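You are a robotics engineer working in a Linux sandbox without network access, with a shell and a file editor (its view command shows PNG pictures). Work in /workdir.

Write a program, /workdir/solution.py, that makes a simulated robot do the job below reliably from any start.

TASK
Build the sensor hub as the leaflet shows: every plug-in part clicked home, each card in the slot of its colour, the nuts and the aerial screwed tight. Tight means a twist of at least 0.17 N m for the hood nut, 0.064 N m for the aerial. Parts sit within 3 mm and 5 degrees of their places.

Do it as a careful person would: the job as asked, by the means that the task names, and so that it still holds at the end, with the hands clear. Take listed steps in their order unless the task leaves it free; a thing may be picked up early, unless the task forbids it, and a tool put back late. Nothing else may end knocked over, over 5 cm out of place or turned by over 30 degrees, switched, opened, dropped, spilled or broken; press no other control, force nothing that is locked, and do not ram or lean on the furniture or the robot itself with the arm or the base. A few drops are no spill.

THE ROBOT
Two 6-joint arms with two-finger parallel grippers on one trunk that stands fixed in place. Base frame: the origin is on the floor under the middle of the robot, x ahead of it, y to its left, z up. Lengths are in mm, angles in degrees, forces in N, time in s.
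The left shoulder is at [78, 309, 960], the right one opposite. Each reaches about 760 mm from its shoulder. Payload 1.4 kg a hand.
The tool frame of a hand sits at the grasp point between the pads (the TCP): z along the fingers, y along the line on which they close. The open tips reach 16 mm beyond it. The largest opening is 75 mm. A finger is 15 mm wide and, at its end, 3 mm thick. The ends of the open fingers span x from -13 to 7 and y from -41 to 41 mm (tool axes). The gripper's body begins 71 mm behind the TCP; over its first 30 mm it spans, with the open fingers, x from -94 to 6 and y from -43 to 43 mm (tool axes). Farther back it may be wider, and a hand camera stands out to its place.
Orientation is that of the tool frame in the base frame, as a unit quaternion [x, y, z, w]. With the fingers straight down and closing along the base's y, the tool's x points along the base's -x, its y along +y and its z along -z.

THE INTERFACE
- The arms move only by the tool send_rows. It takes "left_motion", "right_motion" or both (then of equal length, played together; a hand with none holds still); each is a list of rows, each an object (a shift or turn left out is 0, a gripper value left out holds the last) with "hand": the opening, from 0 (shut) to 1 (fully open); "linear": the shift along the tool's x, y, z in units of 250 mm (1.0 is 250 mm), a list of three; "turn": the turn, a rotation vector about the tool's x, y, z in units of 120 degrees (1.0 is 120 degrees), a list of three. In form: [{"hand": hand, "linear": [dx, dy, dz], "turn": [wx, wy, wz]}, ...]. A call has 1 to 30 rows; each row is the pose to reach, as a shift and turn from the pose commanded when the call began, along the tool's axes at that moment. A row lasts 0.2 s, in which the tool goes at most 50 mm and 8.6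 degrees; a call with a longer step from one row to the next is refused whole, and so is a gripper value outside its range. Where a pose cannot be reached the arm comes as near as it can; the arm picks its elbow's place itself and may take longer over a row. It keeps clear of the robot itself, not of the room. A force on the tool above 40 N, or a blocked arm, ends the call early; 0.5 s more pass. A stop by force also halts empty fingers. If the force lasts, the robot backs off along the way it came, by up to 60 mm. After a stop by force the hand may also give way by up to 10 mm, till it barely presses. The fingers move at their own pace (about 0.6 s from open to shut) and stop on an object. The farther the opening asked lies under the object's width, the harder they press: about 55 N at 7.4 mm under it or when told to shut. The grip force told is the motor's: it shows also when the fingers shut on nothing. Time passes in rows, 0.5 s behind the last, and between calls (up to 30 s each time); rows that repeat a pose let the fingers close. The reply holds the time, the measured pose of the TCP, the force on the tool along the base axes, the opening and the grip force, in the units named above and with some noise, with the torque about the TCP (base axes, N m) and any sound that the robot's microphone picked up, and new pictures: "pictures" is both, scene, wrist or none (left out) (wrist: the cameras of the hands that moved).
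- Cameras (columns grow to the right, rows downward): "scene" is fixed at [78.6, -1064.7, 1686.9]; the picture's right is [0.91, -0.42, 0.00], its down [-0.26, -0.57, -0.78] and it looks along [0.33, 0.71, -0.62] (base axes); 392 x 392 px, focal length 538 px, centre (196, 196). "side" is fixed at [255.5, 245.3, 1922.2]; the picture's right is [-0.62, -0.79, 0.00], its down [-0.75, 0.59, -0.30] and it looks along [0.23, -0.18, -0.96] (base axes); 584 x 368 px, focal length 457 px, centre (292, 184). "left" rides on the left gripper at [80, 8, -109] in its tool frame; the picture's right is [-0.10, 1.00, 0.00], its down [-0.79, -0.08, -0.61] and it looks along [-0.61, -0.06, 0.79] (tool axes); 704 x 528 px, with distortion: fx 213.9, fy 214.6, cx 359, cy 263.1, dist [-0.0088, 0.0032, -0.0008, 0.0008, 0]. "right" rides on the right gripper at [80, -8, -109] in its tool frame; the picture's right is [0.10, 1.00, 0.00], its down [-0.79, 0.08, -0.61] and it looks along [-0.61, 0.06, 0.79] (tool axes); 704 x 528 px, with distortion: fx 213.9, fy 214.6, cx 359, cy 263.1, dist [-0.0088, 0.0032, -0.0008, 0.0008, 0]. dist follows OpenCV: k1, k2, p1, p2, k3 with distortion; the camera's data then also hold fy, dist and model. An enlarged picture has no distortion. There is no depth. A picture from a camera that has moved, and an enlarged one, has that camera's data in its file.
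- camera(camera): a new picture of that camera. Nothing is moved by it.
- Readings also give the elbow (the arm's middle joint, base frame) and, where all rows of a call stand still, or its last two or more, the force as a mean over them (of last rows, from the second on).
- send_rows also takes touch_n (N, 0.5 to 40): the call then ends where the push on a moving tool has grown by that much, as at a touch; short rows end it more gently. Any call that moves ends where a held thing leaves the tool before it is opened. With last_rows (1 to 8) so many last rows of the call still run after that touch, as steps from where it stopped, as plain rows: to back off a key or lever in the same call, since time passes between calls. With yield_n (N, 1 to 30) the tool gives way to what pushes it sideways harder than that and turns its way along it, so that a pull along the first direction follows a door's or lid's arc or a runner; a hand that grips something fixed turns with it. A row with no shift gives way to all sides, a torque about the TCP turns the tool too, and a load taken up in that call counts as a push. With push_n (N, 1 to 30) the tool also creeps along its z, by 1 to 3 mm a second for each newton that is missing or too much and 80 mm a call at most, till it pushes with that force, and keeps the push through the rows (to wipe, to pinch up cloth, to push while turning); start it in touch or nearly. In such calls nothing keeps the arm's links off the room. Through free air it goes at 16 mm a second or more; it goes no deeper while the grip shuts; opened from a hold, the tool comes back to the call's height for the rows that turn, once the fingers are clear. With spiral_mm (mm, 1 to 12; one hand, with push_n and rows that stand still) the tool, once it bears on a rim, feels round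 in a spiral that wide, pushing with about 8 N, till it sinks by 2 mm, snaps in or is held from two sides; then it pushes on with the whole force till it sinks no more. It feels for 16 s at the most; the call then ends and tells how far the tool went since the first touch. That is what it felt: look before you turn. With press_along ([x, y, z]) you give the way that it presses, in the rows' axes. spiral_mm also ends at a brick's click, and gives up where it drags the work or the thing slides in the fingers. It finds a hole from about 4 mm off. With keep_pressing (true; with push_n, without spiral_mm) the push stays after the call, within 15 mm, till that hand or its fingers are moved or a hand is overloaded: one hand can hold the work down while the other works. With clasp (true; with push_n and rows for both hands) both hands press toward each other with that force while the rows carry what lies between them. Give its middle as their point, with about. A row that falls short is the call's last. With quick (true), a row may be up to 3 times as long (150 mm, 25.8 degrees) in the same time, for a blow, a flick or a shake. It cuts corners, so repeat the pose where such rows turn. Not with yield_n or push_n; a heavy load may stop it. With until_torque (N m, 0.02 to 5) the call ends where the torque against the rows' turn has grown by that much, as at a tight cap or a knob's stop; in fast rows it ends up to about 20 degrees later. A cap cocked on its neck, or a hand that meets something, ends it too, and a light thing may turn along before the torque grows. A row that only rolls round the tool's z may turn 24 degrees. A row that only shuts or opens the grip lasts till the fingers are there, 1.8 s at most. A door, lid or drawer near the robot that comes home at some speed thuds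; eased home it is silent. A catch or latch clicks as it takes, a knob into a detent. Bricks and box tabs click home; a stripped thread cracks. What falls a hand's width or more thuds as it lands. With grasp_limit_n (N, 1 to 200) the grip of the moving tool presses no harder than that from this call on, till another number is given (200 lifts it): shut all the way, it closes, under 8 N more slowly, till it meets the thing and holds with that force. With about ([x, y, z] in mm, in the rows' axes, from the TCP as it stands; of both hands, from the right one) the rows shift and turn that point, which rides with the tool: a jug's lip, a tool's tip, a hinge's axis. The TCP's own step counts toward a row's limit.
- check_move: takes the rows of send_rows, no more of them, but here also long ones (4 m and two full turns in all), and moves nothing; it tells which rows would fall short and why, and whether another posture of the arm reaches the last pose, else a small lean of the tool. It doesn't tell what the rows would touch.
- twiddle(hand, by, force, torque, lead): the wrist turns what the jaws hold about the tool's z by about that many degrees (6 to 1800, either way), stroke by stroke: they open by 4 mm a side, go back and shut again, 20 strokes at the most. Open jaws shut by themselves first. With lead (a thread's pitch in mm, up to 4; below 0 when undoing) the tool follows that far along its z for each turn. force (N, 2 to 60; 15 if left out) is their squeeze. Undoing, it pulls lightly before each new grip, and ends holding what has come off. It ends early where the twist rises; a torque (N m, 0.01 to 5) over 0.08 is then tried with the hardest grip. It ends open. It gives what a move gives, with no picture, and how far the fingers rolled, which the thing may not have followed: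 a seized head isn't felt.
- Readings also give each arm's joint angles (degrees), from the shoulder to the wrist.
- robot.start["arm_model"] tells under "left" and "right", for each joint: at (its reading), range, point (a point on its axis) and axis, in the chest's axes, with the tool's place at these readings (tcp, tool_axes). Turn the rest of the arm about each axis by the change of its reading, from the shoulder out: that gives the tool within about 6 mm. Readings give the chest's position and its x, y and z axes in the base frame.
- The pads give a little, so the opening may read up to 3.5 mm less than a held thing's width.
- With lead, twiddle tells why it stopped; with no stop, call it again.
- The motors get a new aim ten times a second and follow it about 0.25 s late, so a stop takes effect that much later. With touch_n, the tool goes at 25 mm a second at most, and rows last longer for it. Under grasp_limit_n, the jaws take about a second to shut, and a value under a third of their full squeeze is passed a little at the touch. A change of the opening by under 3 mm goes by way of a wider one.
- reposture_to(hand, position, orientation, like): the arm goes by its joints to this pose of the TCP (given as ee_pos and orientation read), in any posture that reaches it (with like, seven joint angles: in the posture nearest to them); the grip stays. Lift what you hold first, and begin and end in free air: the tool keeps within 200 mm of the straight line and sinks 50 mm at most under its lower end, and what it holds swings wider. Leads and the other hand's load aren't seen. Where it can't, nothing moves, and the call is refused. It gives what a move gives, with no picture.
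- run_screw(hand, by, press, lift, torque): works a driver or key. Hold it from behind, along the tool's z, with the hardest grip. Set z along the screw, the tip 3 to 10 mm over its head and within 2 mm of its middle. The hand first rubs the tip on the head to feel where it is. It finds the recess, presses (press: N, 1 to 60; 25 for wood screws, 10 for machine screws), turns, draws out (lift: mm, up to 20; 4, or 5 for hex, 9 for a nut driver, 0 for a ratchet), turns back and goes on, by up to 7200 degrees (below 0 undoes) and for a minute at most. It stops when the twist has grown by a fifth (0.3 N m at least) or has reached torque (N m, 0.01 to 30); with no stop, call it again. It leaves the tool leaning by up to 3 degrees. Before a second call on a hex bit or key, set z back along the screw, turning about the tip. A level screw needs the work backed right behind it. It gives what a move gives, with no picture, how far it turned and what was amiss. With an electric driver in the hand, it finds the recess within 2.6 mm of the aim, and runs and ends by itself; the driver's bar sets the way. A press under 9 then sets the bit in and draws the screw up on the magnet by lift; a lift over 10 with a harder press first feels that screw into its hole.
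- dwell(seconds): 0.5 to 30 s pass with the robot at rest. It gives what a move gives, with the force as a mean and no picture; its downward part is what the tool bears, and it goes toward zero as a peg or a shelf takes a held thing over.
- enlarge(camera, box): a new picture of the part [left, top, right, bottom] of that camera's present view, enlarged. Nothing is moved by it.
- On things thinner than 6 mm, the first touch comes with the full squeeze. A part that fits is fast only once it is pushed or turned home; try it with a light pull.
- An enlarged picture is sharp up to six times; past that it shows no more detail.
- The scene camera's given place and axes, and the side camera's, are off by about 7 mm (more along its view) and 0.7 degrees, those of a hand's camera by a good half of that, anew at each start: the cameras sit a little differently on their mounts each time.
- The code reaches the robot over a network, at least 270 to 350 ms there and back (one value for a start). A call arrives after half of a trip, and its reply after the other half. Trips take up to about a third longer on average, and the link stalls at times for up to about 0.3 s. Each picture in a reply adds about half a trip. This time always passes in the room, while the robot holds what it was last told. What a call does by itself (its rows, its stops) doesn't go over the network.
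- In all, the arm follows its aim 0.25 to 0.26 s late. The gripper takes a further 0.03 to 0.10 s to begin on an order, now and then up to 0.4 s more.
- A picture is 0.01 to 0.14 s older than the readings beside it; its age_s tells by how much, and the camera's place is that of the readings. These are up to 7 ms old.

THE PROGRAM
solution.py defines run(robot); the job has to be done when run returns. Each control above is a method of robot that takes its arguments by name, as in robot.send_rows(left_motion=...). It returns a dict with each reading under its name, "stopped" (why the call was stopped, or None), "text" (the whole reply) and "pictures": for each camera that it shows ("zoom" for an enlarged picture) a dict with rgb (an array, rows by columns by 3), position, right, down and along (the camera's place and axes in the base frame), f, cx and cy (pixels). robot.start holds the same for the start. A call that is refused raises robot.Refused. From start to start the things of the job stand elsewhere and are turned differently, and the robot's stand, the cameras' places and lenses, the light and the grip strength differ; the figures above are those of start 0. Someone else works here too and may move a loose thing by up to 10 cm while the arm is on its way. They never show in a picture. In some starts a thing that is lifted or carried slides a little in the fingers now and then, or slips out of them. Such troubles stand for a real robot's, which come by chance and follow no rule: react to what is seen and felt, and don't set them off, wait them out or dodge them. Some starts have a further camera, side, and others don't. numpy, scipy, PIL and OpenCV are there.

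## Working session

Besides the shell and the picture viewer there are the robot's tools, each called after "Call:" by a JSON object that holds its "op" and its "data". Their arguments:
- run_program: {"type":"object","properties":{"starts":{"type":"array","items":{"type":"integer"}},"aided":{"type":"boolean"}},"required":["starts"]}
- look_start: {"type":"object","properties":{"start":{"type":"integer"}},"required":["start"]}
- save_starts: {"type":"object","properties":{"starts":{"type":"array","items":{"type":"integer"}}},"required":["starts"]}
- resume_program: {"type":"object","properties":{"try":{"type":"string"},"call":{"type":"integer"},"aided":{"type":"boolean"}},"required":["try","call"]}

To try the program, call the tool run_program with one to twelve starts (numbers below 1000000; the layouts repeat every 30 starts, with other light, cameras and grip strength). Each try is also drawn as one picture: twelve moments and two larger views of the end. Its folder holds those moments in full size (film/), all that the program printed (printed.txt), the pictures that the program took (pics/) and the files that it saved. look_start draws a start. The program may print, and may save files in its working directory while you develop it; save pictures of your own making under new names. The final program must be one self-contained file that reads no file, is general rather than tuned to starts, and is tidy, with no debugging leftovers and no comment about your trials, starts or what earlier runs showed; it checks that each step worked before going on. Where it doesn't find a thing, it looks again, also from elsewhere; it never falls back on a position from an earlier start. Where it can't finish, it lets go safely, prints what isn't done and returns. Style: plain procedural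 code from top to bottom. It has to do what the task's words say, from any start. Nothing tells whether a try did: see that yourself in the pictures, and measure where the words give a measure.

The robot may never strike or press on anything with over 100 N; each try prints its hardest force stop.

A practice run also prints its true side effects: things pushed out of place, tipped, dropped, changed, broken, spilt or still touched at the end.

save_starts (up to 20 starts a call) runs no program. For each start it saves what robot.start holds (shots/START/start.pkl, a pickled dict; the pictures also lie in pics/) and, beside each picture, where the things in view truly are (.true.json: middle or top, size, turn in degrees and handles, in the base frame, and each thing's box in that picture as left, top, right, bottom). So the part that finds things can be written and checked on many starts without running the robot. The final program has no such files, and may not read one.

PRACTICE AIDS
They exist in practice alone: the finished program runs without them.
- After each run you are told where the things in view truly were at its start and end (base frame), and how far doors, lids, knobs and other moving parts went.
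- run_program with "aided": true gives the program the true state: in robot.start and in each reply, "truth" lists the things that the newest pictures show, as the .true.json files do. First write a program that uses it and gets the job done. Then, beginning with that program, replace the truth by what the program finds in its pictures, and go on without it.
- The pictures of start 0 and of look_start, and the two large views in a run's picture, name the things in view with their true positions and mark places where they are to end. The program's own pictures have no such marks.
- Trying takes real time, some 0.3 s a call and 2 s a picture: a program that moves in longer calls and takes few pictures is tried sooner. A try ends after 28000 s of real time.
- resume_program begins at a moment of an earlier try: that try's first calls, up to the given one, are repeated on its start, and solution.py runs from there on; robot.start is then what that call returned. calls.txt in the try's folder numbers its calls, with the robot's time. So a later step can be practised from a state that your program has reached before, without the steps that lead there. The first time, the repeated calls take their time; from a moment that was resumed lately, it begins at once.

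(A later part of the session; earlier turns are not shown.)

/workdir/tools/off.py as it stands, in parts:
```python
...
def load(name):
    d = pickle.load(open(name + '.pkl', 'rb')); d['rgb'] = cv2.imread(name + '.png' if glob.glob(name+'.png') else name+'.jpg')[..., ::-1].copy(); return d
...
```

```bash
cd /workdir; cat src/k_handle.py src/l_drag.py
```

```text
# ---------------------------------------------------------------- picking up and putting down

def raised(pose, height):
    return shift(0, 0, height) @ pose


def holding(hand):
    """Whether the fingers still have their thing between them. If not, it counts as lost."""
    arm = ARMS[hand]
    if arm['held'] is not None and arm['width'] < min(3, arm['gripped'] / 2):
        lose(arm['held'])
    return arm['held'] is not None


def see_held(picture, thing, least=0.5):
    """Corrects the pose of a held thing by a picture, also if it has slid in the fingers."""
    if register(picture, thing, least, 20):
        return True
    slid = np.kron(np.eye(2), inv(own_pose(thing))[:3, :3]) * ((5, 0.5, 5, 1, 8, 1) if thing['kind'] not in BIG else (3, 0.5, 3, 0.5, 4, 0.5))
    WORLD['spread'][np.ix_(thing['slots'], thing['slots'])] += slid @ slid.T
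    return register(picture, thing, least, 40)


def close_on(hand, thing, hold):
    """Shuts the fingers on a thing. Tells whether they stopped at its width."""
    grip(hand, 0)
    width = ARMS[hand]['width']
    if not (width > 5 if hold['use'] == 'rough' else abs(width + 1 - hold['width']) < 3.5):
        return False
    off = twist(inv(tool_pose(hand)) @ pose_of(thing) @ hold['pose']) * (1, 0, 1, 0, 1, 0)
    set_pose(thing, tool_pose(hand) @ from_twist(off) @ inv(hold['pose']), np.zeros(6), hand)
    slack = np.kron(np.eye(2), hold['pose'][:3, :3]) * (1, 0.4, 1, 0.7, 1.5, 0.7) * (2 if thing['kind'] in CARDS else 1)
    lever = np.eye(6)
    lever[:3, 3:] = np.cross(apply(hold['pose'], vec(0, 0, 12)), np.radians(np.eye(3))).T
    WORLD['spread'][np.ix_(thing['slots'], thing['slots'])] = lever @ slack @ slack.T @ lever.T
    ARMS[hand].update(held=thing, gripped=width, hold=hold)
    return True


def let_go(hand):
    """Opens the fingers as far as there is room, and lifts them off the thing."""
    arm, thing = ARMS[hand], ARMS[hand]['held']
    width, cloud = max(arm['gripped'], arm['hold']['width']), obstacles()
    spare = next((spare for spare in (14, 10, 7) if clearance(gripper(min(75, width + spare)), tool_pose(hand), cloud) > 0.5), 4)
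    set_pose(thing, pose_of(thing), (2, 2, 2, 2, 2, 3))
    arm.update(held=None, sag=arm['sag'] * (thing['kind'] not in BIG))
    play({hand: [arm['q'] + arm['sag']] * 3}, width + spare)
    slide(hand, raised(tool_pose(hand), 45))


def pick(hand, thing, hold):
    """Takes a thing with a grasp, unless it turns out to lie differently. Tells whether it is in the hand."""
    def tool(height):
        return raised(pose_of(thing) @ hold['pose'], height)
    planned, edgewise, hemmed = tool(0), hold['use'] == 'give', hemmed_in(thing)
    travel(hand, tool(55), hold['opening'])
    if not confirm(hand, thing):
        discover(hand)
        return False
    if norm(twist(inv(planned) @ tool(0)) * (1, 1, 1, 2, 2, 2)) > 30:
        return False
    settle(hand, tool(20), 3, 2)
    if not (observe(hand, thing) or confirm(hand, thing)) or (edgewise and hemmed_in(thing) and not hemmed):
        return False
    thing['failed'].append((hand, hold['pose']))
    settle(hand, tool(4 * edgewise), 1.5, 3)
    if edgewise:
        bear(hand, tool(-1), tool(0)[:3, 3], 0.5)
    sideways, height, _ = miss_of(hand, tool(0), tool(0)[:3, 3])
    if max(sideways, height) > 5.5:
        ARMS[hand]['sag'] = np.zeros(6)
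    elif not close_on(hand, thing, hold):
        grip(hand, hold['opening'])
        loosen(thing, looseness(thing['kind']))
    slide(hand, raised(tool_pose(hand), 40))
    if holding(hand):
        thing['failed'].pop()
    return ARMS[hand]['held'] is not None


def put_down(hand, spot):
    """Sets the held thing down on the bench in a pose, and looks where it stands then."""
    thing, rough = ARMS[hand]['held'], ARMS[hand]['hold']['use'] == 'rough'

    def tool(height):
        return raised(spot @ inv(own_pose(thing)), height)
    travel(hand, tool(30))
    if holding(hand):
        if not rough:
            see_held(snap(hand, corners_of(thing), 15), thing)
        settle(hand, tool(8), 3, 1)
        bear(hand, tool(-2), spot[:3, 3], 0.5)
    if holding(hand):
        let_go(hand)
        thing['failed'] = []
        set_pose(thing, upright(*place_of(thing)[:2], 0, yaw_of(pose_of(thing) @ inv(spot))) @ shift(*-apply(spot, MIDDLES[thing['kind']])[:2], 0)
                 @ spot, looseness(thing['kind']))
        if rough or not confirm(hand, thing):
            thing['found'] = False
            discover(hand)


def meeting_place(giver, takers):
    """Where in the air the other hand can best take the held card, and with which of the grasps (with their costs)."""
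    taker, held, side = OTHER[giver], inv(own_pose(ARMS[giver]['held'])), SIDE[giver]
    turns = np.array([pointing(side * yaw, tilt) @ turn(0, 0, roll) for yaw in (-30, 0, 30, 60, 90)
                      for tilt in range(0, 91, 15) for roll in range(-120, 121, 20)])
    tools = np.concatenate([shift(x, side * y, 940) @ turns for x in (340, 400, 460) for y in (0, 80)])
    options, cloud = [], obstacles()
    for cost, hold in takers:
        giving = tools @ inv(hold['pose']) @ held
        apart = side * ((giving - tools) @ vec(-40, 0, -166, 1))[:, 1]
        costs = (cost + meeting_cost(held, hold) + reach_cost(giver, giving) + reach_cost(taker, tools) + reach_cost(taker, tools @ shift(0, 0, -50))
                 + np.maximum(0, 200 - apart) / 60 + (tools[:, 2, 2] + giving[:, 2, 2] + 2) ** 2)
        options += [(costs[i], giving[i], tools[i], hold) for i in np.argsort(costs)[:12] if costs[i] < np.inf]
    for _, giving, taking, hold in sorted(options, key=first):
        if (min(clearance(gripper(75), pose, cloud) for pose in (giving, taking)) >= 20
                and clearance(WRIST, taking, arm_points(giver, joints_for(giver, giving))) > 10):
            return giving, hold
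    return None, None


def hand_over(giver, job):
    """Passes a card that is held by its edges to the other hand, which takes its grip block."""
    taker, card, holds = OTHER[giver], ARMS[giver]['held'], fitting_grasps(job['kind'])
    see_held(snap(giver, corners_of(card), 15), card)
    costs = fitting_costs(job, holds)[HANDS.index(taker)]
    giving, hold = meeting_place(giver, [(costs[i], holds[i]) for i in np.argsort(costs)[:8] if costs[i] < np.inf])
    if giving is None:
        return False

    def tool(back):
        return pose_of(card) @ hold['pose'] @ shift(0, 0, -back)
    travel(giver, giving)
    if holding(giver):
        see_held(snap(giver, corners_of(card), 15), card)
        travel(taker, tool(60), hold['width'] + 16, alone=False)
    for back in (22, 0):
        if not holding(giver):
            return False
        see_held(snap(taker, corners_of(card), 25), card, 0.42)
        settle(taker, tool(back), 3 if back else 1.2, 3)
    if not close_on(taker, card, hold):
        grip(taker, hold['width'] + 16)
        slide(taker, tool_pose(taker) @ shift(0, 0, -60))
        return False
    ARMS[giver]['held'] = None
    grip(giver, 75)
    slide(giver, tool_pose(giver) @ shift(0, 0, -70))
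    return holding(taker)


def set_aside(hand):
    """Puts whatever the hand holds down on a free spot."""
    if holding(hand):
        thing, cloud = ARMS[hand]['held'], obstacles()
        spots, numbers, costs = spots_for(thing, resting_poses(thing['kind'])[:3 if thing['kind'] in CARDS else 5])
        tools = spots @ inv(own_pose(thing))
        costs += reach_cost(hand, tools) + 10 * (tools[:, 2, 2] + 1) + 5 * ((numbers == 0) == (thing['kind'] in CARDS))
        for i in np.argsort(costs)[:100]:
            if costs[i] < np.inf and crowding(ARMS[hand]['width'] + 12, raised(tools[i], 2), cloud) < np.inf:
                return put_down(hand, spots[i])
        if len(spots):
            put_down(hand, spots[np.argmin(costs)])


def lying_in(outlines, thing):
    """The loose things, besides one, that lie in or beside an area."""
    near = distance_from(footprints(outlines)) < MARGIN
    return [other for other in known(thing, the('chassis')) if not other['home'] and (near & footprints([corners_of(other)])).any()]


def shift_to(spot, hand, thing, hold):
    """Moves a thing to a spot on the bench. A large one first gets room made for it."""
    if thing['kind'] in BIG:
        clear_area([apply(spot, CORNERS[thing['kind']])], thing)
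    if thing['found'] and not lying_in([apply(spot, CORNERS[thing['kind']])], thing) and pick(hand, thing, hold):
        put_down(hand, spot)


def clear_area(outlines, owner):
    """Moves the parts out of an area that a thing needs, to where they can be taken for their jobs later."""
    kept = WORLD['kept']
    WORLD['kept'] = kept + [points + MARGIN * unit(points - points.mean(0)) for points in outlines]
    for _ in range(24):
        for thing in sorted(lying_in(outlines, owner), key=lambda thing: (len(thing['failed']), thing['kind'] not in BIG)):
            jobs = [job for job in JOBS if job['kind'] == thing['kind']]
            cost, hand, hold, spot = plan(thing, jobs[len(jobs) // 2], must_move=True)
            if np.isfinite(cost):
                shift_to(spot, hand, thing, hold)
                break
        else:
            break
    WORLD['kept'] = kept


def fetch(job):
    """Gets a part for a job into a hand, held so that it can go into its place. Gives that hand, or None."""
    for _ in range(10):
        if not search(job['kind']):
            return None
        plans = []
        for thing in sorted((thing for thing in known() if thing['kind'] == job['kind'] and not thing['home']),
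                            key=lambda thing: len(thing['failed'])):
            plans.append((*plan(thing, job), thing))
        cost, hand, hold, spot, thing = min(plans, key=first)
        if np.isinf(cost):
            lose(thing)
        elif spot is not None:
            shift_to(spot, hand, thing, hold)
        elif pick(hand, thing, hold):
            if hold['use'] == 'fit':
                return hand
            if hand_over(hand, job):
                return OTHER[hand]
            set_aside(hand)
    return None


# ---------------------------------------------------------------- drawing the chassis into reach

SOLE = np.array([(x, y, 0.0) for x in (-150, 150) for y in (-80, 80)])
LIFT = 62
LEAD = vec(40, 40, 0, 0, 0, 15)


def hub_cost(x, y, yaw):
    """How badly the hands reach the screws, and the sockets from the front, with the chassis at a place."""
    hub = upright(x, y, TABLE, yaw)
    screws = apply(hub, np.array([on_chassis(job)[:3, 3] for job in JOBS if job['kind'] in SCREWED]))
    reach = np.min([np.linalg.norm((screws - shoulder(hand)[:3, 3])[:, :2], axis=1) for hand in HANDS], 0)
    return ((np.maximum(0, reach - 435) / 22) ** 2).sum() + (wrap(yaw + 90) / 20) ** 2 + (y / 150) ** 2 + (max(0, 410 - x) / 30) ** 2


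def way_between(*stops):
    """Poses of the chassis, a short step apart, through stops (x, y, yaw)."""
    places = [place for a, b in zip(stops, stops[1:]) for place in np.linspace(a, b, int(norm((b - a) * (1, 1, 2.5)) / 15) + 2)[1:]]
    return [upright(x, y, TABLE, yaw) for x, y, yaw in places]


def swept(way):
    return [apply(pose, SOLE) for pose in way]


def chassis_way():
    """The best way for the chassis to a place where all work on it is in reach, with few parts to clear from it."""
    pose = pose_of(the('chassis'))
    start = vec(*pose[:2, 3], yaw_of(pose))
    fixed = ~WORLD['bench'] & ~footprints([apply(pose, SOLE)])
    outlines = [(8 if thing['kind'] in RAISED else 4 if thing['kind'] == 'hood' else 0.3,
                 np.nonzero(distance_from(footprints([corners_of(thing)])) < MARGIN + 2)) for thing in known(the('chassis'))]

    def trouble(way):
        area = footprints(swept(way))
        return (area & fixed).sum() / 12 + sum(price for price, cells in outlines if area[cells].any())
    goals = sorted((hub_cost(*goal), goal) for goal in itertools.product(range(380, 541, 8), range(-200, 201, 20), range(-130, -49, 10)))
    goals = sorted((cost + trouble([upright(x, y, TABLE, yaw)]), cost, (x, y, yaw)) for cost, (x, y, yaw) in goals[:1500])
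    best = hub_cost(*start) - 1.5, []
    for least, cost, (x, y, yaw) in goals[:60]:
        for angle in [angle for angle in wrap(yaw - start[2]) + vec(-360, 0, 360) if abs(angle) < 230 and least < best[0]]:
            goal = vec(x, y, start[2] + angle)
            for early in ((1, 1, 1), (1, 0, 0), (0, 1, 0), (1, 1, 0), (1, 0, 1), (0, 0, 1)):
                way = way_between(start, np.where(early, goal, start), goal)
                best = min(best, (cost + trouble(way) + len(way) / 25, way), key=first)
    return best[1]


def post_holds(way):
    """For each hand a grasp on one of the chassis's posts, and how many steps of the way both can follow."""
    cloud, way = obstacles(the('chassis')), np.array([pose_of(the('chassis'))] + way)
    way = way[np.maximum.accumulate([abs(yaw_of(inv(way[0]) @ pose)) for pose in way]) < 55]
    holds = {post: [(pinch(*post, PLATE + 35, heading, tilt), tilt) for heading in range(0, 360, 15) for tilt in range(0, 49, 8)] for post in POSTS}
    costs = {(hand, post): np.array([np.maximum.accumulate(np.maximum(reach_cost(hand, way @ hold), reach_cost(hand, raised(way @ hold, LIFT))))
                                     + (tilt / 30) ** 2 for hold, tilt in holds[post]]) for hand in HANDS for post in POSTS}
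    for steps in sorted({len(way) - 1, *range(2, len(way) - 1, 2)} - {0}, reverse=True):
        stops, options = way[[0, steps // 2, steps]], []
        for hand, post in zip(HANDS, sorted(POSTS, key=lambda post: -apply(stops[1], vec(*post, 0))[1])):
            ranked = [(costs[hand, post][i, steps], holds[post][i][0]) for i in np.argsort(costs[hand, post][:, steps])]
            options.append([(cost, hold) for cost, hold in ranked[:40] if cost < np.inf
                            and min(clearance(gripper(40), pose @ hold, cloud, 4) for pose in stops) > 3])
        for (_, left), (_, right) in sorted(itertools.product(*options), key=lambda pair: pair[0][0] + pair[1][0])[:300]:
            if all(arm_gap('left', joints_for('left', raised(pose @ left, a)), joints_for('right', raised(pose @ right, b))) > 40
                   for a, b in ((0, 0), (0, LIFT), (LIFT, LIFT)) for pose in stops):
                return {'left': left, 'right': right}, steps
    return None, 0


def drag(way):
    """Takes the chassis by its posts and slides it along as much of the way as one grasp allows."""
    chassis = the('chassis')
    holds, steps = post_holds(way)
    if steps < 1:
        return
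    for hand in HANDS:
        park(hand)
    for hand in HANDS:
        planned = pose_of(chassis)
        travel(hand, raised(planned @ holds[hand], LIFT), 40, alone=False)
        discover(hand)
        if not (observe(hand, chassis) or confirm(hand, chassis)):
            return
        if norm(twist(inv(planned) @ pose_of(chassis))) > 20 or lying_in(swept(way[:steps]), chassis):
            return
    for hand in HANDS:
        settle(hand, pose_of(chassis) @ holds[hand], 2.5, 3)
    call('send_rows', left_motion=[{'hand': 0}], right_motion=[{'hand': 0}])
    holds = {hand: inv(pose_of(chassis)) @ tool_pose(hand) for hand in HANDS}

    def dragged():
        ends = [(tool_pose(hand)[:2, 3] @ (1, 1j), holds[hand][:2, 3] @ (1, 1j)) for hand in HANDS]
        spin = (ends[0][0] - ends[1][0]) / (ends[0][1] - ends[1][1])
        middle = (ends[0][0] + ends[1][0] - spin / abs(spin) * (ends[0][1] + ends[1][1])) / 2
        return upright(middle.real, middle.imag, TABLE, np.degrees(np.angle(spin)))
    if all(ARMS[hand]['width'] > 5 for hand in HANDS):
        lead, parts = np.eye(4), np.array_split(np.array(way[:steps]), 1 + steps // 5)
        for part in parts + [parts[-1][-1:]] * 3:
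            if not play({hand: paced(hand, [aim_of(hand)] + [limited(joints_for(hand, pose @ lead @ holds[hand])) + ARMS[hand]['sag']
                                                             for pose in part], 10) for hand in HANDS}):
                break
            if norm(twist(inv(dragged()) @ way[steps - 1]) * (1, 1, 1, 2, 2, 2)) < 6:
                break
            lead = from_twist(np.clip(twist(lead) + 0.8 * twist(inv(dragged()) @ part[-1]), -LEAD, LEAD))
        play({hand: paced(hand, [aim_of(hand), ARMS[hand]['q']], 10) for hand in HANDS})
        set_pose(chassis, dragged(), (8, 8, 0.3, 0.1, 0.1, 4))
    call('send_rows', left_motion=[{'hand': 0.55}], right_motion=[{'hand': 0.55}])
    play({hand: leading(hand, line(hand, raised(tool_pose(hand), LIFT)), 25) for hand in HANDS})
    for hand in HANDS:
        observe(hand, chassis)


def place_chassis():
    for _ in range(9):
        way = chassis_way() if search('chassis') else []
        if not way:
            break
        WORLD['goal'] = way[-1]
        clear_area(swept(way), the('chassis'))
        drag(way)
    WORLD.pop('goal', None)
```

```bash
cd /workdir; cat dev/dbg.py dev/t6.py dev/t8.py; cat ana/drydbg.py; cat ana/mock.py
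```

```text
# ---------------------------------------------------------------- DEV
import pickle, time, os, traceback, json
np.set_printoptions(precision=2, suppress=True, linewidth=220)
DBG = {'n': 0, 'pic': 0, 'log': None, 'calls': []}
def log(*a):
    if DBG['log'] is None: DBG['log'] = open('log.txt', 'w')
    print(f"[{DBG['n']}]", *a, file=DBG['log'], flush=True)
def extra(r):
    return ' | '.join(l for l in r['text'].split('\n') if (not l.startswith(('left', 'right', 'time', 'chest')) or 'hand out' in l) and 'of its own' not in l)
_call = call
class TimeUp(BaseException): pass
def call(name, **kw):
    if now() > DBG.get('cap', 1e9): DBG['cap'] = 1e9; raise TimeUp()
    try: r = _call(name, **kw)
    except Exception as e:
        DBG['n'] += 1; log('REFUSED', name, str(e)[:200]); raise
    DBG['n'] += 1; DBG['r'] = r if 'left_ee_pos' in r else DBG.get('r')
    DBG['calls'].append((name, {k: v for k, v in kw.items() if not k.endswith('motion')}, {k: v for k, v in r.items() if k not in ('pictures', 'text')}, {h: dict(q=ARMS[h]['q'], aim=ARMS[h].get('aim')) for h in HANDS}))
    if extra(r) or r.get('stopped'): log('   >', name, r.get('stopped'), extra(r))
    return r
_enlarged = enlarged
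def enlarged(hand, corners):
    p = _enlarged(hand, corners); p['n'] = DBG['n']
    cv2.imwrite(f"p{p['n']:04d}.jpg", p['rgb'][..., ::-1], [cv2.IMWRITE_JPEG_QUALITY, 96, cv2.IMWRITE_JPEG_SAMPLING_FACTOR, cv2.IMWRITE_JPEG_SAMPLING_FACTOR_444])
    pickle.dump({**{k: v for k, v in p.items() if k != 'rgb'}, 'fits': [], 'arms': {h: (ARMS[h]['q'], ARMS[h]['width']) for h in HANDS}}, open(f"p{p['n']:04d}.pkl", 'wb'))
    return p
_fit = fit
def fit(picture, shape, guess, spread, others=(), search=12, start=None):
    r = _fit(picture, shape, guess, spread, others, search, start); DBG['fit'] = (guess, spread, others, search, r); return r
_fit.last = None
_correct = correct
def correct(rates, residual, noise, gate):
    DBG['chi'] = residual @ np.linalg.inv(rates @ WORLD['spread'] @ rates.T + noise) @ residual
    return _correct(rates, residual, noise, gate)
def kind_of(shape): return next((k for k, s in SHAPES.items() if s is shape), None)
_measure = measure
def measure(picture, shape, function, slots, others, *a, **k):
    DBG['chi'] = -1; t = time.process_time(); ok = _measure(picture, shape, function, slots, others, *a, **k)
    guess, spread, others, search, (pose, share, found, noise) = DBG['fit']
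    log(f"   see p{picture.get('n')} {picture['hand'][0]} {kind_of(shape)} {'ok' if ok else 'NO'} sh {share:.2f} chi {DBG['chi']:.0f} srch {search:.0f} d", twist(inv(guess) @ pose).round(1), 'sd', np.sqrt(np.diag(noise)).round(1), f'{time.process_time() - t:.1f}s')
    name = f"p{picture.get('n', 0):04d}.pkl"
    if os.path.exists(name):
        d = pickle.load(open(name, 'rb')); d['fits'].append(dict(kind=kind_of(shape), guess=guess, spread=spread, search=search, pose=pose, share=share, ok=ok, others=[(kind_of(s), T, len(s)) for s, T in others])); pickle.dump(d, open(name, 'wb'))
    return ok
def checkpoint(name):
    pickle.dump(({k: v for k, v in WORLD.items() if k != 'robot'}, ARMS, THINGS, DBG['n']), open(f'ck_{name}.pkl', 'wb')); pickle.dump([j['done'] for j in JOBS], open(f'jobs_{name}.pkl', 'wb')); log('CHECKPOINT', name, DBG['n'])
def restore(robot, path):
    w, a, t, DBG['n'] = pickle.load(open(path, 'rb')); WORLD.update(w, robot=robot); ARMS.update({h: {'friction': FRICTION, **v} for h, v in a.items()}); THINGS[:] = t
    for j, d in zip(JOBS, pickle.load(open(path.replace('ck_', 'jobs_'), 'rb'))): j['done'] = d
_recognise = recognise
def recognise(picture, thing, poses):
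    t = time.process_time(); ok = _recognise(picture, thing, poses)
    log(f"  recog p{picture.get('n')} {thing['kind']} {len(poses)} {'YES' if ok else 'no'}", *([place_of(thing).round(), round(yaw_of(pose_of(thing))), round(lean_of(pose_of(thing)))] if ok else [p[:3, 3].round() for p in poses[:1]]), f'{time.process_time() - t:.1f}s')
    name = f"p{picture.get('n', 0):04d}.pkl"; d = pickle.load(open(name, 'rb'))
    d.setdefault('recog', []).append(dict(kind=thing['kind'], poses=poses, ok=ok, camera=camera_pose(picture['hand'], picture['q']))); pickle.dump(d, open(name, 'wb'))
    return ok
def force(hand):
    r = DBG['r']; return np.array(r.get(hand + '_mean force', r[hand + '_contact_force']))
def run(robot):
    try: main(robot)
    except TimeUp: log('TIME UP'); print('TIME UP; done:', *[j['kind'] for j in JOBS if j['done']])
    except Exception: log(traceback.format_exc()); print("CRASH", traceback.format_exc()[-90:])
    finally: pickle.dump(DBG['calls'], open('calls.pkl', 'wb')); checkpoint('end')
def now(): return DBG['r']['time'] if DBG.get('r') else 0
def traced(name, before=None, after=None):
    g = globals()[name]
    def f(*a, **k):
        if before: log(f't{now():.0f} {name}', before(*a, **k))
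        r = g(*a, **k)
        if after: log(f't{now():.0f}   {name} ->', after(r, *a, **k))
        return r
    globals()[name] = f
def pz(P): return f'{P[:3, 3].round(1)} yaw {yaw_of(P):.1f} lean {lean_of(P):.1f}'
def rel(job, thing): return twist(inv(goal_of(job)) @ pose_of(thing)).round(1)
traced('pick', lambda h, t, g: f"{h} {t['kind']} {g['use']} w{g['width']:.0f} open{g['opening']:.0f} tilt{180 - lean_of(pose_of(t) @ g['pose']):.0f} at {pz(pose_of(t))} q{joints_for(h, pose_of(t) @ g['pose']).round()}", lambda r, h, t, g: f"{r} width {ARMS[h]['width']}")
traced('put_down', lambda h, s: f"{h} {pz(s)}")
traced('close_on', None, lambda r, h, t, g: f"{r} width {ARMS[h]['width']} of {g['width']:.1f}")
traced('hand_over', lambda h, j: h, lambda r, *a: r)
traced('confirm', None, lambda r, h, t: f"{t['kind']} {r}")
traced('lose', lambda t: f"{t['kind']} {place_of(t).round()}")
traced('drag', lambda w: f"{pz(pose_of(the('chassis')))} to {pz(w[-1])}", lambda r, w: pz(pose_of(the('chassis'))))
traced('line_up', lambda h, j, t: f"{h} {j['kind']} goal {pz(goal_of(j))}", lambda r, h, j, t: f"{r} {rel(j, ARMS[h]['held']) if ARMS[h]['held'] else ''} q{ARMS[h]['q'].round()}")
traced('settle', None, lambda r, h, p, w, t, point=None, *a: f"{vec(*miss_of(h, p, p[:3, 3] if point is None else point)).round(1)} F{force(h).round()}")
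traced('bear', None, lambda r, h, p, point, *a: f"{vec(*miss_of(h, p, point)).round(1)} F{force(h).round()}")
traced('feel_round', lambda h, p, t, s: f"from {-t.round(1)}")
traced('enter', None, lambda r, h, j, t: f"{j['kind']} {r} {rel(j, ARMS[h]['held'])}")
traced('push_home', None, lambda r, h, j, *a: f"{r} {rel(j, ARMS[h]['held'])}")
traced('lies_home', None, lambda r, h, j, t: f"{r} {rel(j, t)}")
traced('screw_home', lambda h, j: f"range {turning_range(h, j)[[0, -1]]}", lambda r, h, j: f"{r}")
traced('twist_of', None, lambda r, h: f"{r:.2f} lag {(ARMS[h]['aim'] - ARMS[h]['q'] - ARMS[h]['sag']).round(1)} F{force(h).round()} T{DBG['r'][h + '_wrist_torque']} z {tool_pose(h)[:3, 3].round(1)} w {ARMS[h]['width']} g {DBG['r'][h + '_grasp_force']}")
traced('do_job', lambda j: f"===== {j['kind']} {j['pose'][:2, 3]}", lambda r, j: f"{j['kind']} DONE={j['done']} cpu {time.process_time():.0f}")
traced('set_aside', lambda h: ARMS[h]['held'] and ARMS[h]['held']['kind'])
traced('viewpoint', None, lambda r, *a, **k: r is not None)
def start_no(): return int(os.getcwd().split('start')[-1].split('_')[0])
def do_jobs(kinds=None):
    for i, job in enumerate(JOBS):
        if not job['done'] and (kinds is None or job['kind'] in kinds):
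            do_job(job); checkpoint(f'j{i:02d}')
    for hand in HANDS: park(hand)
    print('t', round(now()), 'cpu', round(time.process_time()), 'not:', *[j['kind'] for j in JOBS if not j['done'] and (kinds is None or j['kind'] in kinds)])
_play = play
def play(rows, *a, **k):
    r = _play(rows, *a, **k)
    if DBG.get('pushing'):
        h = DBG['pushing']; log('      pushed F', force(h).round(), 'z', tool_pose(h)[2, 3].round(1), 'w', ARMS[h]['width'])
    return r
_push = push
def push(hand, *a):
    DBG['pushing'] = hand; r = _push(hand, *a); DBG['pushing'] = None; return r
def screw_on(hand, job):
    thing, kind, n = ARMS[hand]['held'], job['kind'], start_no()
    tool, hands = line_up(hand, job, (0, 0))
    if tool is None:
        return
    point = goal_of(job)[:3, 3]
    if (view := viewpoint(OTHER[hand], point + (0, 0, 10), 190, 25)) is not None:
        travel(OTHER[hand], view, 75, alone=False); hands.append(OTHER[hand])
    def look(tag):
        for h in hands:
            p = snap(h, point + (0, 0, 15), 45)
        log(tag, 'held est', rel(job, thing), 'F', force(hand).round(), 'T', DBG['r'][hand + '_wrist_torque'], 'w', ARMS[hand]['width'], 'q', ARMS[hand]['q'].round(1))
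    look('over')
    bear(hand, tool(RIMS[kind] - 9), point, 2)
    look('borne'); checkpoint(f'screw{DBG["n"]}')
    play({hand: [joints_for(hand, tool(height_over(job, thing) - 2)) + ARMS[hand]['sag']] * 3})
    look('eased')
    for i in range(6):
        r = call('twiddle', hand=hand, by=720 if i == 0 else 1440, force=(15, 8)[n % 2], torque={'nut': 0.25, 'aerial': 0.1}[kind], lead=(1.0, 1.5)[n // 2 % 2])
        look(f'twiddled{i}')
        if re.search('twist|tight|torque', extra(r)) and 'no stop' not in extra(r): break
    ARMS[hand]['synced'] = False
    let_go(hand, 8)
    make_home(job, thing)
    look('left')
def main(robot):
    begin(robot); log(os.getcwd()); prepare(); checkpoint('survey'); n = start_no()
    place_chassis(); checkpoint('placed')
    do_jobs(('hood', 'nut', 'aerial') if n < 60 else ('board',) + CARDS if n < 90 else ('board',) + tuple(SOCKETS))
def main(robot):
    restore(robot, '/workdir/runs/020_start36/ck_screw238.pkl')
    hand = next(h for h in HANDS if ARMS[h]['held']); thing = ARMS[hand]['held']; job = next(j for j in JOBS if j['kind'] == 'nut' and not j['done'])
    call('dwell', seconds=0.5)
    point = goal_of(job)[:3, 3]
    angles, hold, width = turning_range(hand, job), inv(own_pose(thing)), ARMS[hand]['width']
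    here = yaw_of(inv(goal_of(job)) @ pose_of(thing)); here = angles[np.argmin(np.abs(wrap(angles - here)))]
    log('range', angles[[0, -1]], here, 'h', height_over(job, thing), 'q', ARMS[hand]['q'])
    angles = np.linspace(angles[0], angles[-1], len(angles) // 4 + 2)
    def stroke(height, angles=angles):
        return [joints_for(hand, goal_of(job) @ upright(0, 0, height, angle) @ hold) for angle in angles]
    def look():
        p = snap(OTHER[hand], point + (0, 0, 10), 35)
        r = call('camera', camera=OTHER[hand]) if 0 else None
    height, tight, some = height_over(job, thing), 0, angles[angles < here]
    forces = [12] * 18 + [8, 12, 16, 22, 30, 40, 200, 200]; i = 0
    while i < len(forces):
        grip(hand, 0, grasp_limit_n=forces[i])
        aims = leading(hand, stroke(height, some), 130); some = angles
        play({hand: aims[:1] + list(aims[1:] - 1.5 * yielding(hand, point)[:, 2])}, quick=True)
        log('stroke', i, forces[i]); t = twist_of(hand); tight += t > 0.15
        i = max(i + 1, 18 * (tight >= 2))
        if 'crack' in WORLD['heard']: break
        height = 1.5
        grip(hand, width + 26)
        follow(hand, stroke(9)[::-1], 130, quick=True)
        look()
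        settle(hand, tool_pose(hand, stroke(height)[0]), 1.5, 3)
    grip(hand, width + 10, grasp_limit_n=200)
    slide(hand, raised(tool_pose(hand), 50)); look()
# runs the dev build against a crude fake robot, only to catch typos in the wrappers
import sys,os,re; sys.argv=sys.argv[:1]+['-']; 
s=open('/workdir/ana/mock.py').read().split('for run in [a for a')[0]
s=s.replace("exec(src(*sorted(f[9:] for f in glob.glob('/workdir/src/[a-y]_*.py'))))","exec(open('/workdir/solution.py').read())")
s=s.replace("r={'text':text,'stopped':None}","r={'text':text,'stopped':None,'time':s.t,**{h+k:[0,0,0] for h in HANDS for k in ('_contact_force','_wrist_torque')}}")
exec(s); os.makedirs('/tmp/x_start35',exist_ok=True); os.chdir('/tmp/x_start35')
w,a,t,_=pickle.load(open('/workdir/runs/018_start35/ck_replay.pkl','rb')); WORLD.update(w,kept=[]); ARMS.update(a); THINGS[:]=t
for h in HANDS: ARMS[h].update(q=joints_for(h,PARKED[h]),synced=False,width=75)
R=WORLD['robot']=Fake(); begin=prepare=lambda *a:None; place_chassis(); do_jobs(('board','blue','fuse','hood','nut'))
# kinematic dry run of the whole program from a surveyed state: ana/mock.py run...
import sys,time; sys.path.insert(0,'/workdir/tools'); from off import *
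exec(src(*sorted(f[9:] for f in glob.glob('/workdir/src/[a-y]_*.py'))))
V='-v' in sys.argv
class Fake:
    Refused=type('Refused',(Exception,),{})
    def __init__(s): s.q={h:ARMS[h]['q'].copy() for h in HANDS}; s.w={h:75 for h in HANDS}; s.t=0; s.n=0; s.pics=0; s.next={}; s.worst=(99,'')
    def reply(s,text=''):
        s.n+=1; s.t+=.85; r={'text':text,'stopped':None}
        for h in HANDS: r.update({h+'_ee_pos':apply(shoulder(h),chain(h,s.q[h])[:3,3]),h+'_joint angles':np.insert(s.q[h],2,0),h+'_grip_width':s.w[h]})
        return r
    def reposture_to(s,**k): return s.reply()
    def twiddle(s,hand,**k): s.t+=60; return s.reply('the twist rose')
    def send_rows(s,**k):
        for h in HANDS:
            rows=k.get(h+'_motion')
            if rows:
                assert len(rows)<=30; n=len(rows); last=np.eye(4)
                for r in rows:
                    P=from_twist(np.r_[np.array(r.get('linear',(0,0,0)))*250,np.array(r.get('turn',(0,0,0)))*120]); d=twist(inv(last)@P); last=P
                    assert k.get('quick') or norm(d[:3])<=50 and norm(d[3:])<=8.6,d
                    if 'hand' in r: s.w[h]=r['hand']*75 if r['hand']>0 else s.next.get(h,10)
                if 'linear' in rows[0] and not PUSH[0]: s.q[h]=np.clip(ARMS[h]['aim']-ARMS[h]['sag'],LOWEST,HIGHEST)
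        s.t+=.2*n; return s.reply('heard: snap' if PUSH[0] else '')
PUSH=[0]; LOG=[]
def say(*a): LOG.append(' '.join(map(str,a))); V and print(f'  {R.t:.0f}',*a)
def snap(hand,p,m=0): R.pics+=1; R.t+=.8; return {}
def register(*a,**k): return True
def confirm(h,t): R.pics+=1; return True
def discover(h):
    R.pics+=1
    for t in THINGS: t['found']='anchor' in t
def survey(done,views=None): return []
def look_round(*a): pass
def wrapf(name,f): 
    g=globals()[name]; globals()[name]=lambda *a,**k: f(g,*a,**k)
def f(g,hand,thing,hold): R.next[hand]=hold['width']-1; r=g(hand,thing,hold); R.next.pop(hand); return r
wrapf('close_on',f)
def f(g,*a): PUSH[0]=1; r=g(*a); PUSH[0]=0; return r
wrapf('push_home',f)
def f(g,hand,pose,*a,**k): r=g(hand,pose,*a,**k); R.q[hand]=np.clip(joints_for(hand,pose),LOWEST,HIGHEST); take_readings(R.reply()); return r
wrapf('bear',f)
def f(g,hand,path,*a,**k): NEXTQ[hand]=path[-1]; ARMS[hand].update(sag=np.zeros(6),friction=np.zeros(6)); return g(hand,path,*a,**k)
NEXTQ={}
wrapf('leading',f)
def f(g,hand,job): r=turning_range(hand,job); say(f'S{np.ptp(r) if len(r) else 0}'); R.t+=150; return True
wrapf('screw_home',f)
def tl(P): return f"{180-lean_of(P):.0f}"
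def f(g,hand,thing,hold):
    P=pose_of(thing)@hold['pose']; say(f"{thing['kind']}:{hand[0]}{hold['use'][0]}{tl(P)}/{hold['width']:.0f}"+(f" at {place_of(thing).round()} open {hold['opening']-hold['width']:.0f} q {joints_for(hand,P).round()}" if V else '')); return g(hand,thing,hold)
wrapf('pick',f)
def f(g,hand,spot): say('>'+(f'{spot[:2,3].round()} {joints_for(hand,spot@inv(own_pose(ARMS[hand]["held"]))).round()}' if V else '')); return g(hand,spot)
wrapf('put_down',f)
def f(g,giver,job):
    r=g(giver,job); say(f"H{'' if r else 'FAIL'}{tl(inv(own_pose(the(job['kind']))))}/{ARMS[OTHER[giver]].get('hold',{}).get('width')}"); return r
wrapf('hand_over',f)
def f(g,way): a=pose_of(the('chassis')); g(way); b=pose_of(the('chassis')); say(f"DRAG{a[:2,3].round()}{yaw_of(a):.0f}>{b[:2,3].round()}{yaw_of(b):.0f}({hub_cost(*b[:2,3],yaw_of(b)):.1f})")
wrapf('drag',f)
def f(g,hand,goal):
    path=g(hand,goal); qs=np.concatenate([np.linspace(a,b,8) for a,b in zip([ARMS[hand]['q']]+path,path)]); cloud=np.concatenate([obstacles(),arm_points(OTHER[hand])]); L=load_of(hand)
    gap=min(clearance(L,tool_pose(hand,q),cloud,10) for q in qs[::2]) if '-c' in sys.argv else 9
    if gap<2: say(f'!route{gap:.0f}')
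    return path
wrapf('route',f)
def f(g,*a,**k): r=g(*a,**k); r is None and say('!noview'); return r
wrapf('viewpoint',f)
for run in [a for a in sys.argv[1:] if a[0]!='-']:
    run=run.replace('_','_start'); w,a,t,_=pickle.load(open(sorted(glob.glob(f'/workdir/runs/{run}/ck_[rs][eu]*.pkl'))[0],'rb'))
    WORLD.clear(); WORLD.update(w,kept=[]); ARMS.update(a); THINGS[:]=t; LOG.clear(); t0=time.time()
    for h in HANDS: ARMS[h].update(q=joints_for(h,PARKED[h]),synced=False,width=75,friction=FRICTION)
    for j in JOBS: j['done']=False
    R=WORLD['robot']=Fake(); place_chassis()
    for job in JOBS:
        do_job(job)
        if not job['done']: say('NOT:'+job['kind']+('' if all('anchor' in t for t in things_of(job['kind'])) else '(unseen)'))
        if not job['done'] and job['kind'] in BIG: ARMS['left']['held']=None; set_pose(the(job['kind']),goal_of(job),np.zeros(6),home=True)
    print(run,f'cpu {time.time()-t0:.0f} time {R.t:.0f} calls {R.n} pics {R.pics}',' '.join(LOG) if not V else '')
```

```bash
cd /workdir; ls shots | head -3; ls shots/0 shots/0/pics; python3 - <<'E'
import json,glob
for f in sorted(glob.glob('shots/0/**/*.true.json',recursive=True)):
    d=json.load(open(f)); L=d if isinstance(d,list) else d.get('things',d)
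    print(f,len(L),[x.get('name') for x in L])
print(L[0])
E
ls runs | tail -16; cat tools/lg.sh; df -h /workdir | tail -1
```

```text
0
1
10
shots/0:
pics
start.pkl

shots/0/pics:
000_left.json
000_left.png
000_left.true.json
000_right.json
000_right.png
000_right.true.json
000_scene.json
000_scene.png
000_scene.true.json
000_side.json
000_side.png
000_side.true.json
shots/0/pics/000_left.true.json 16 ['hub chassis', 'main board', 'hub hood', 'blue sensor card', 'yellow sensor card', 'red sensor card', 'relay', 'relay', 'relay', 'fuse carrier', 'fuse carrier', 'flex connector', 'flex connector', 'flex connector', 'flex connector', 'terminal plug']
shots/0/pics/000_right.true.json 16 ['hub chassis', 'main board', 'hub hood', 'blue sensor card', 'yellow sensor card', 'red sensor card', 'relay', 'relay', 'relay', 'fuse carrier', 'fuse carrier', 'flex connector', 'flex connector', 'flex connector', 'flex connector', 'terminal plug']
shots/0/pics/000_scene.true.json 16 ['hub chassis', 'main board', 'hub hood', 'blue sensor card', 'yellow sensor card', 'red sensor card', 'relay', 'relay', 'relay', 'fuse carrier', 'fuse carrier', 'flex connector', 'flex connector', 'flex connector', 'flex connector', 'terminal plug']
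shots/0/pics/000_side.true.json 16 ['hub chassis', 'main board', 'hub hood', 'blue sensor card', 'yellow sensor card', 'red sensor card', 'relay', 'relay', 'relay', 'fuse carrier', 'fuse carrier', 'flex connector', 'flex connector', 'flex connector', 'flex connector', 'terminal plug']
{'name': 'hub chassis', 'centre': [580.0, 40.0, 786.0], 'size': [290.0, 150.0, 93.0], 'yaw': -90.0, 'tilt': 0, 'foot_top_z': [740.0, 833.0], 'box': [219, 130, 337, 235]}
020_start31
020_start36
020_start38
020_start61
020_start65
020_start66
020_start67
020_start90
020_start91
020_start95
020_start96
021_start0
021_start1
021_start2
021_start3
022_start36
#!/bin/bash
# lg.sh run a b [v]: log lines of calls a..b, short
awk -v a=$2 -v b=$3 -F'[][]' '$2>=a && $2<=b' /workdir/runs/${1/_/_start}/log.txt | grep -v "CHECKP\|None stops so far\|set_aside None\|confirm -> .* True\|viewpoint -> True" | if [ -z "$4" ]; then grep -v "see p.* ok\|settle -> True\|close_on -> True\|recog.* no "; else cat; fi | sed 's/  */ /g; s/\[ /[/g; s/\. / /g; s/\.\]/]/g; s/ yaw / y/g; s/ lean / l/g; s/ | stop.*//; s/; the commanded pose.*//' | cut -c1-${W:-150}
/dev/vda        252G  4.0G   78G   5% /
```

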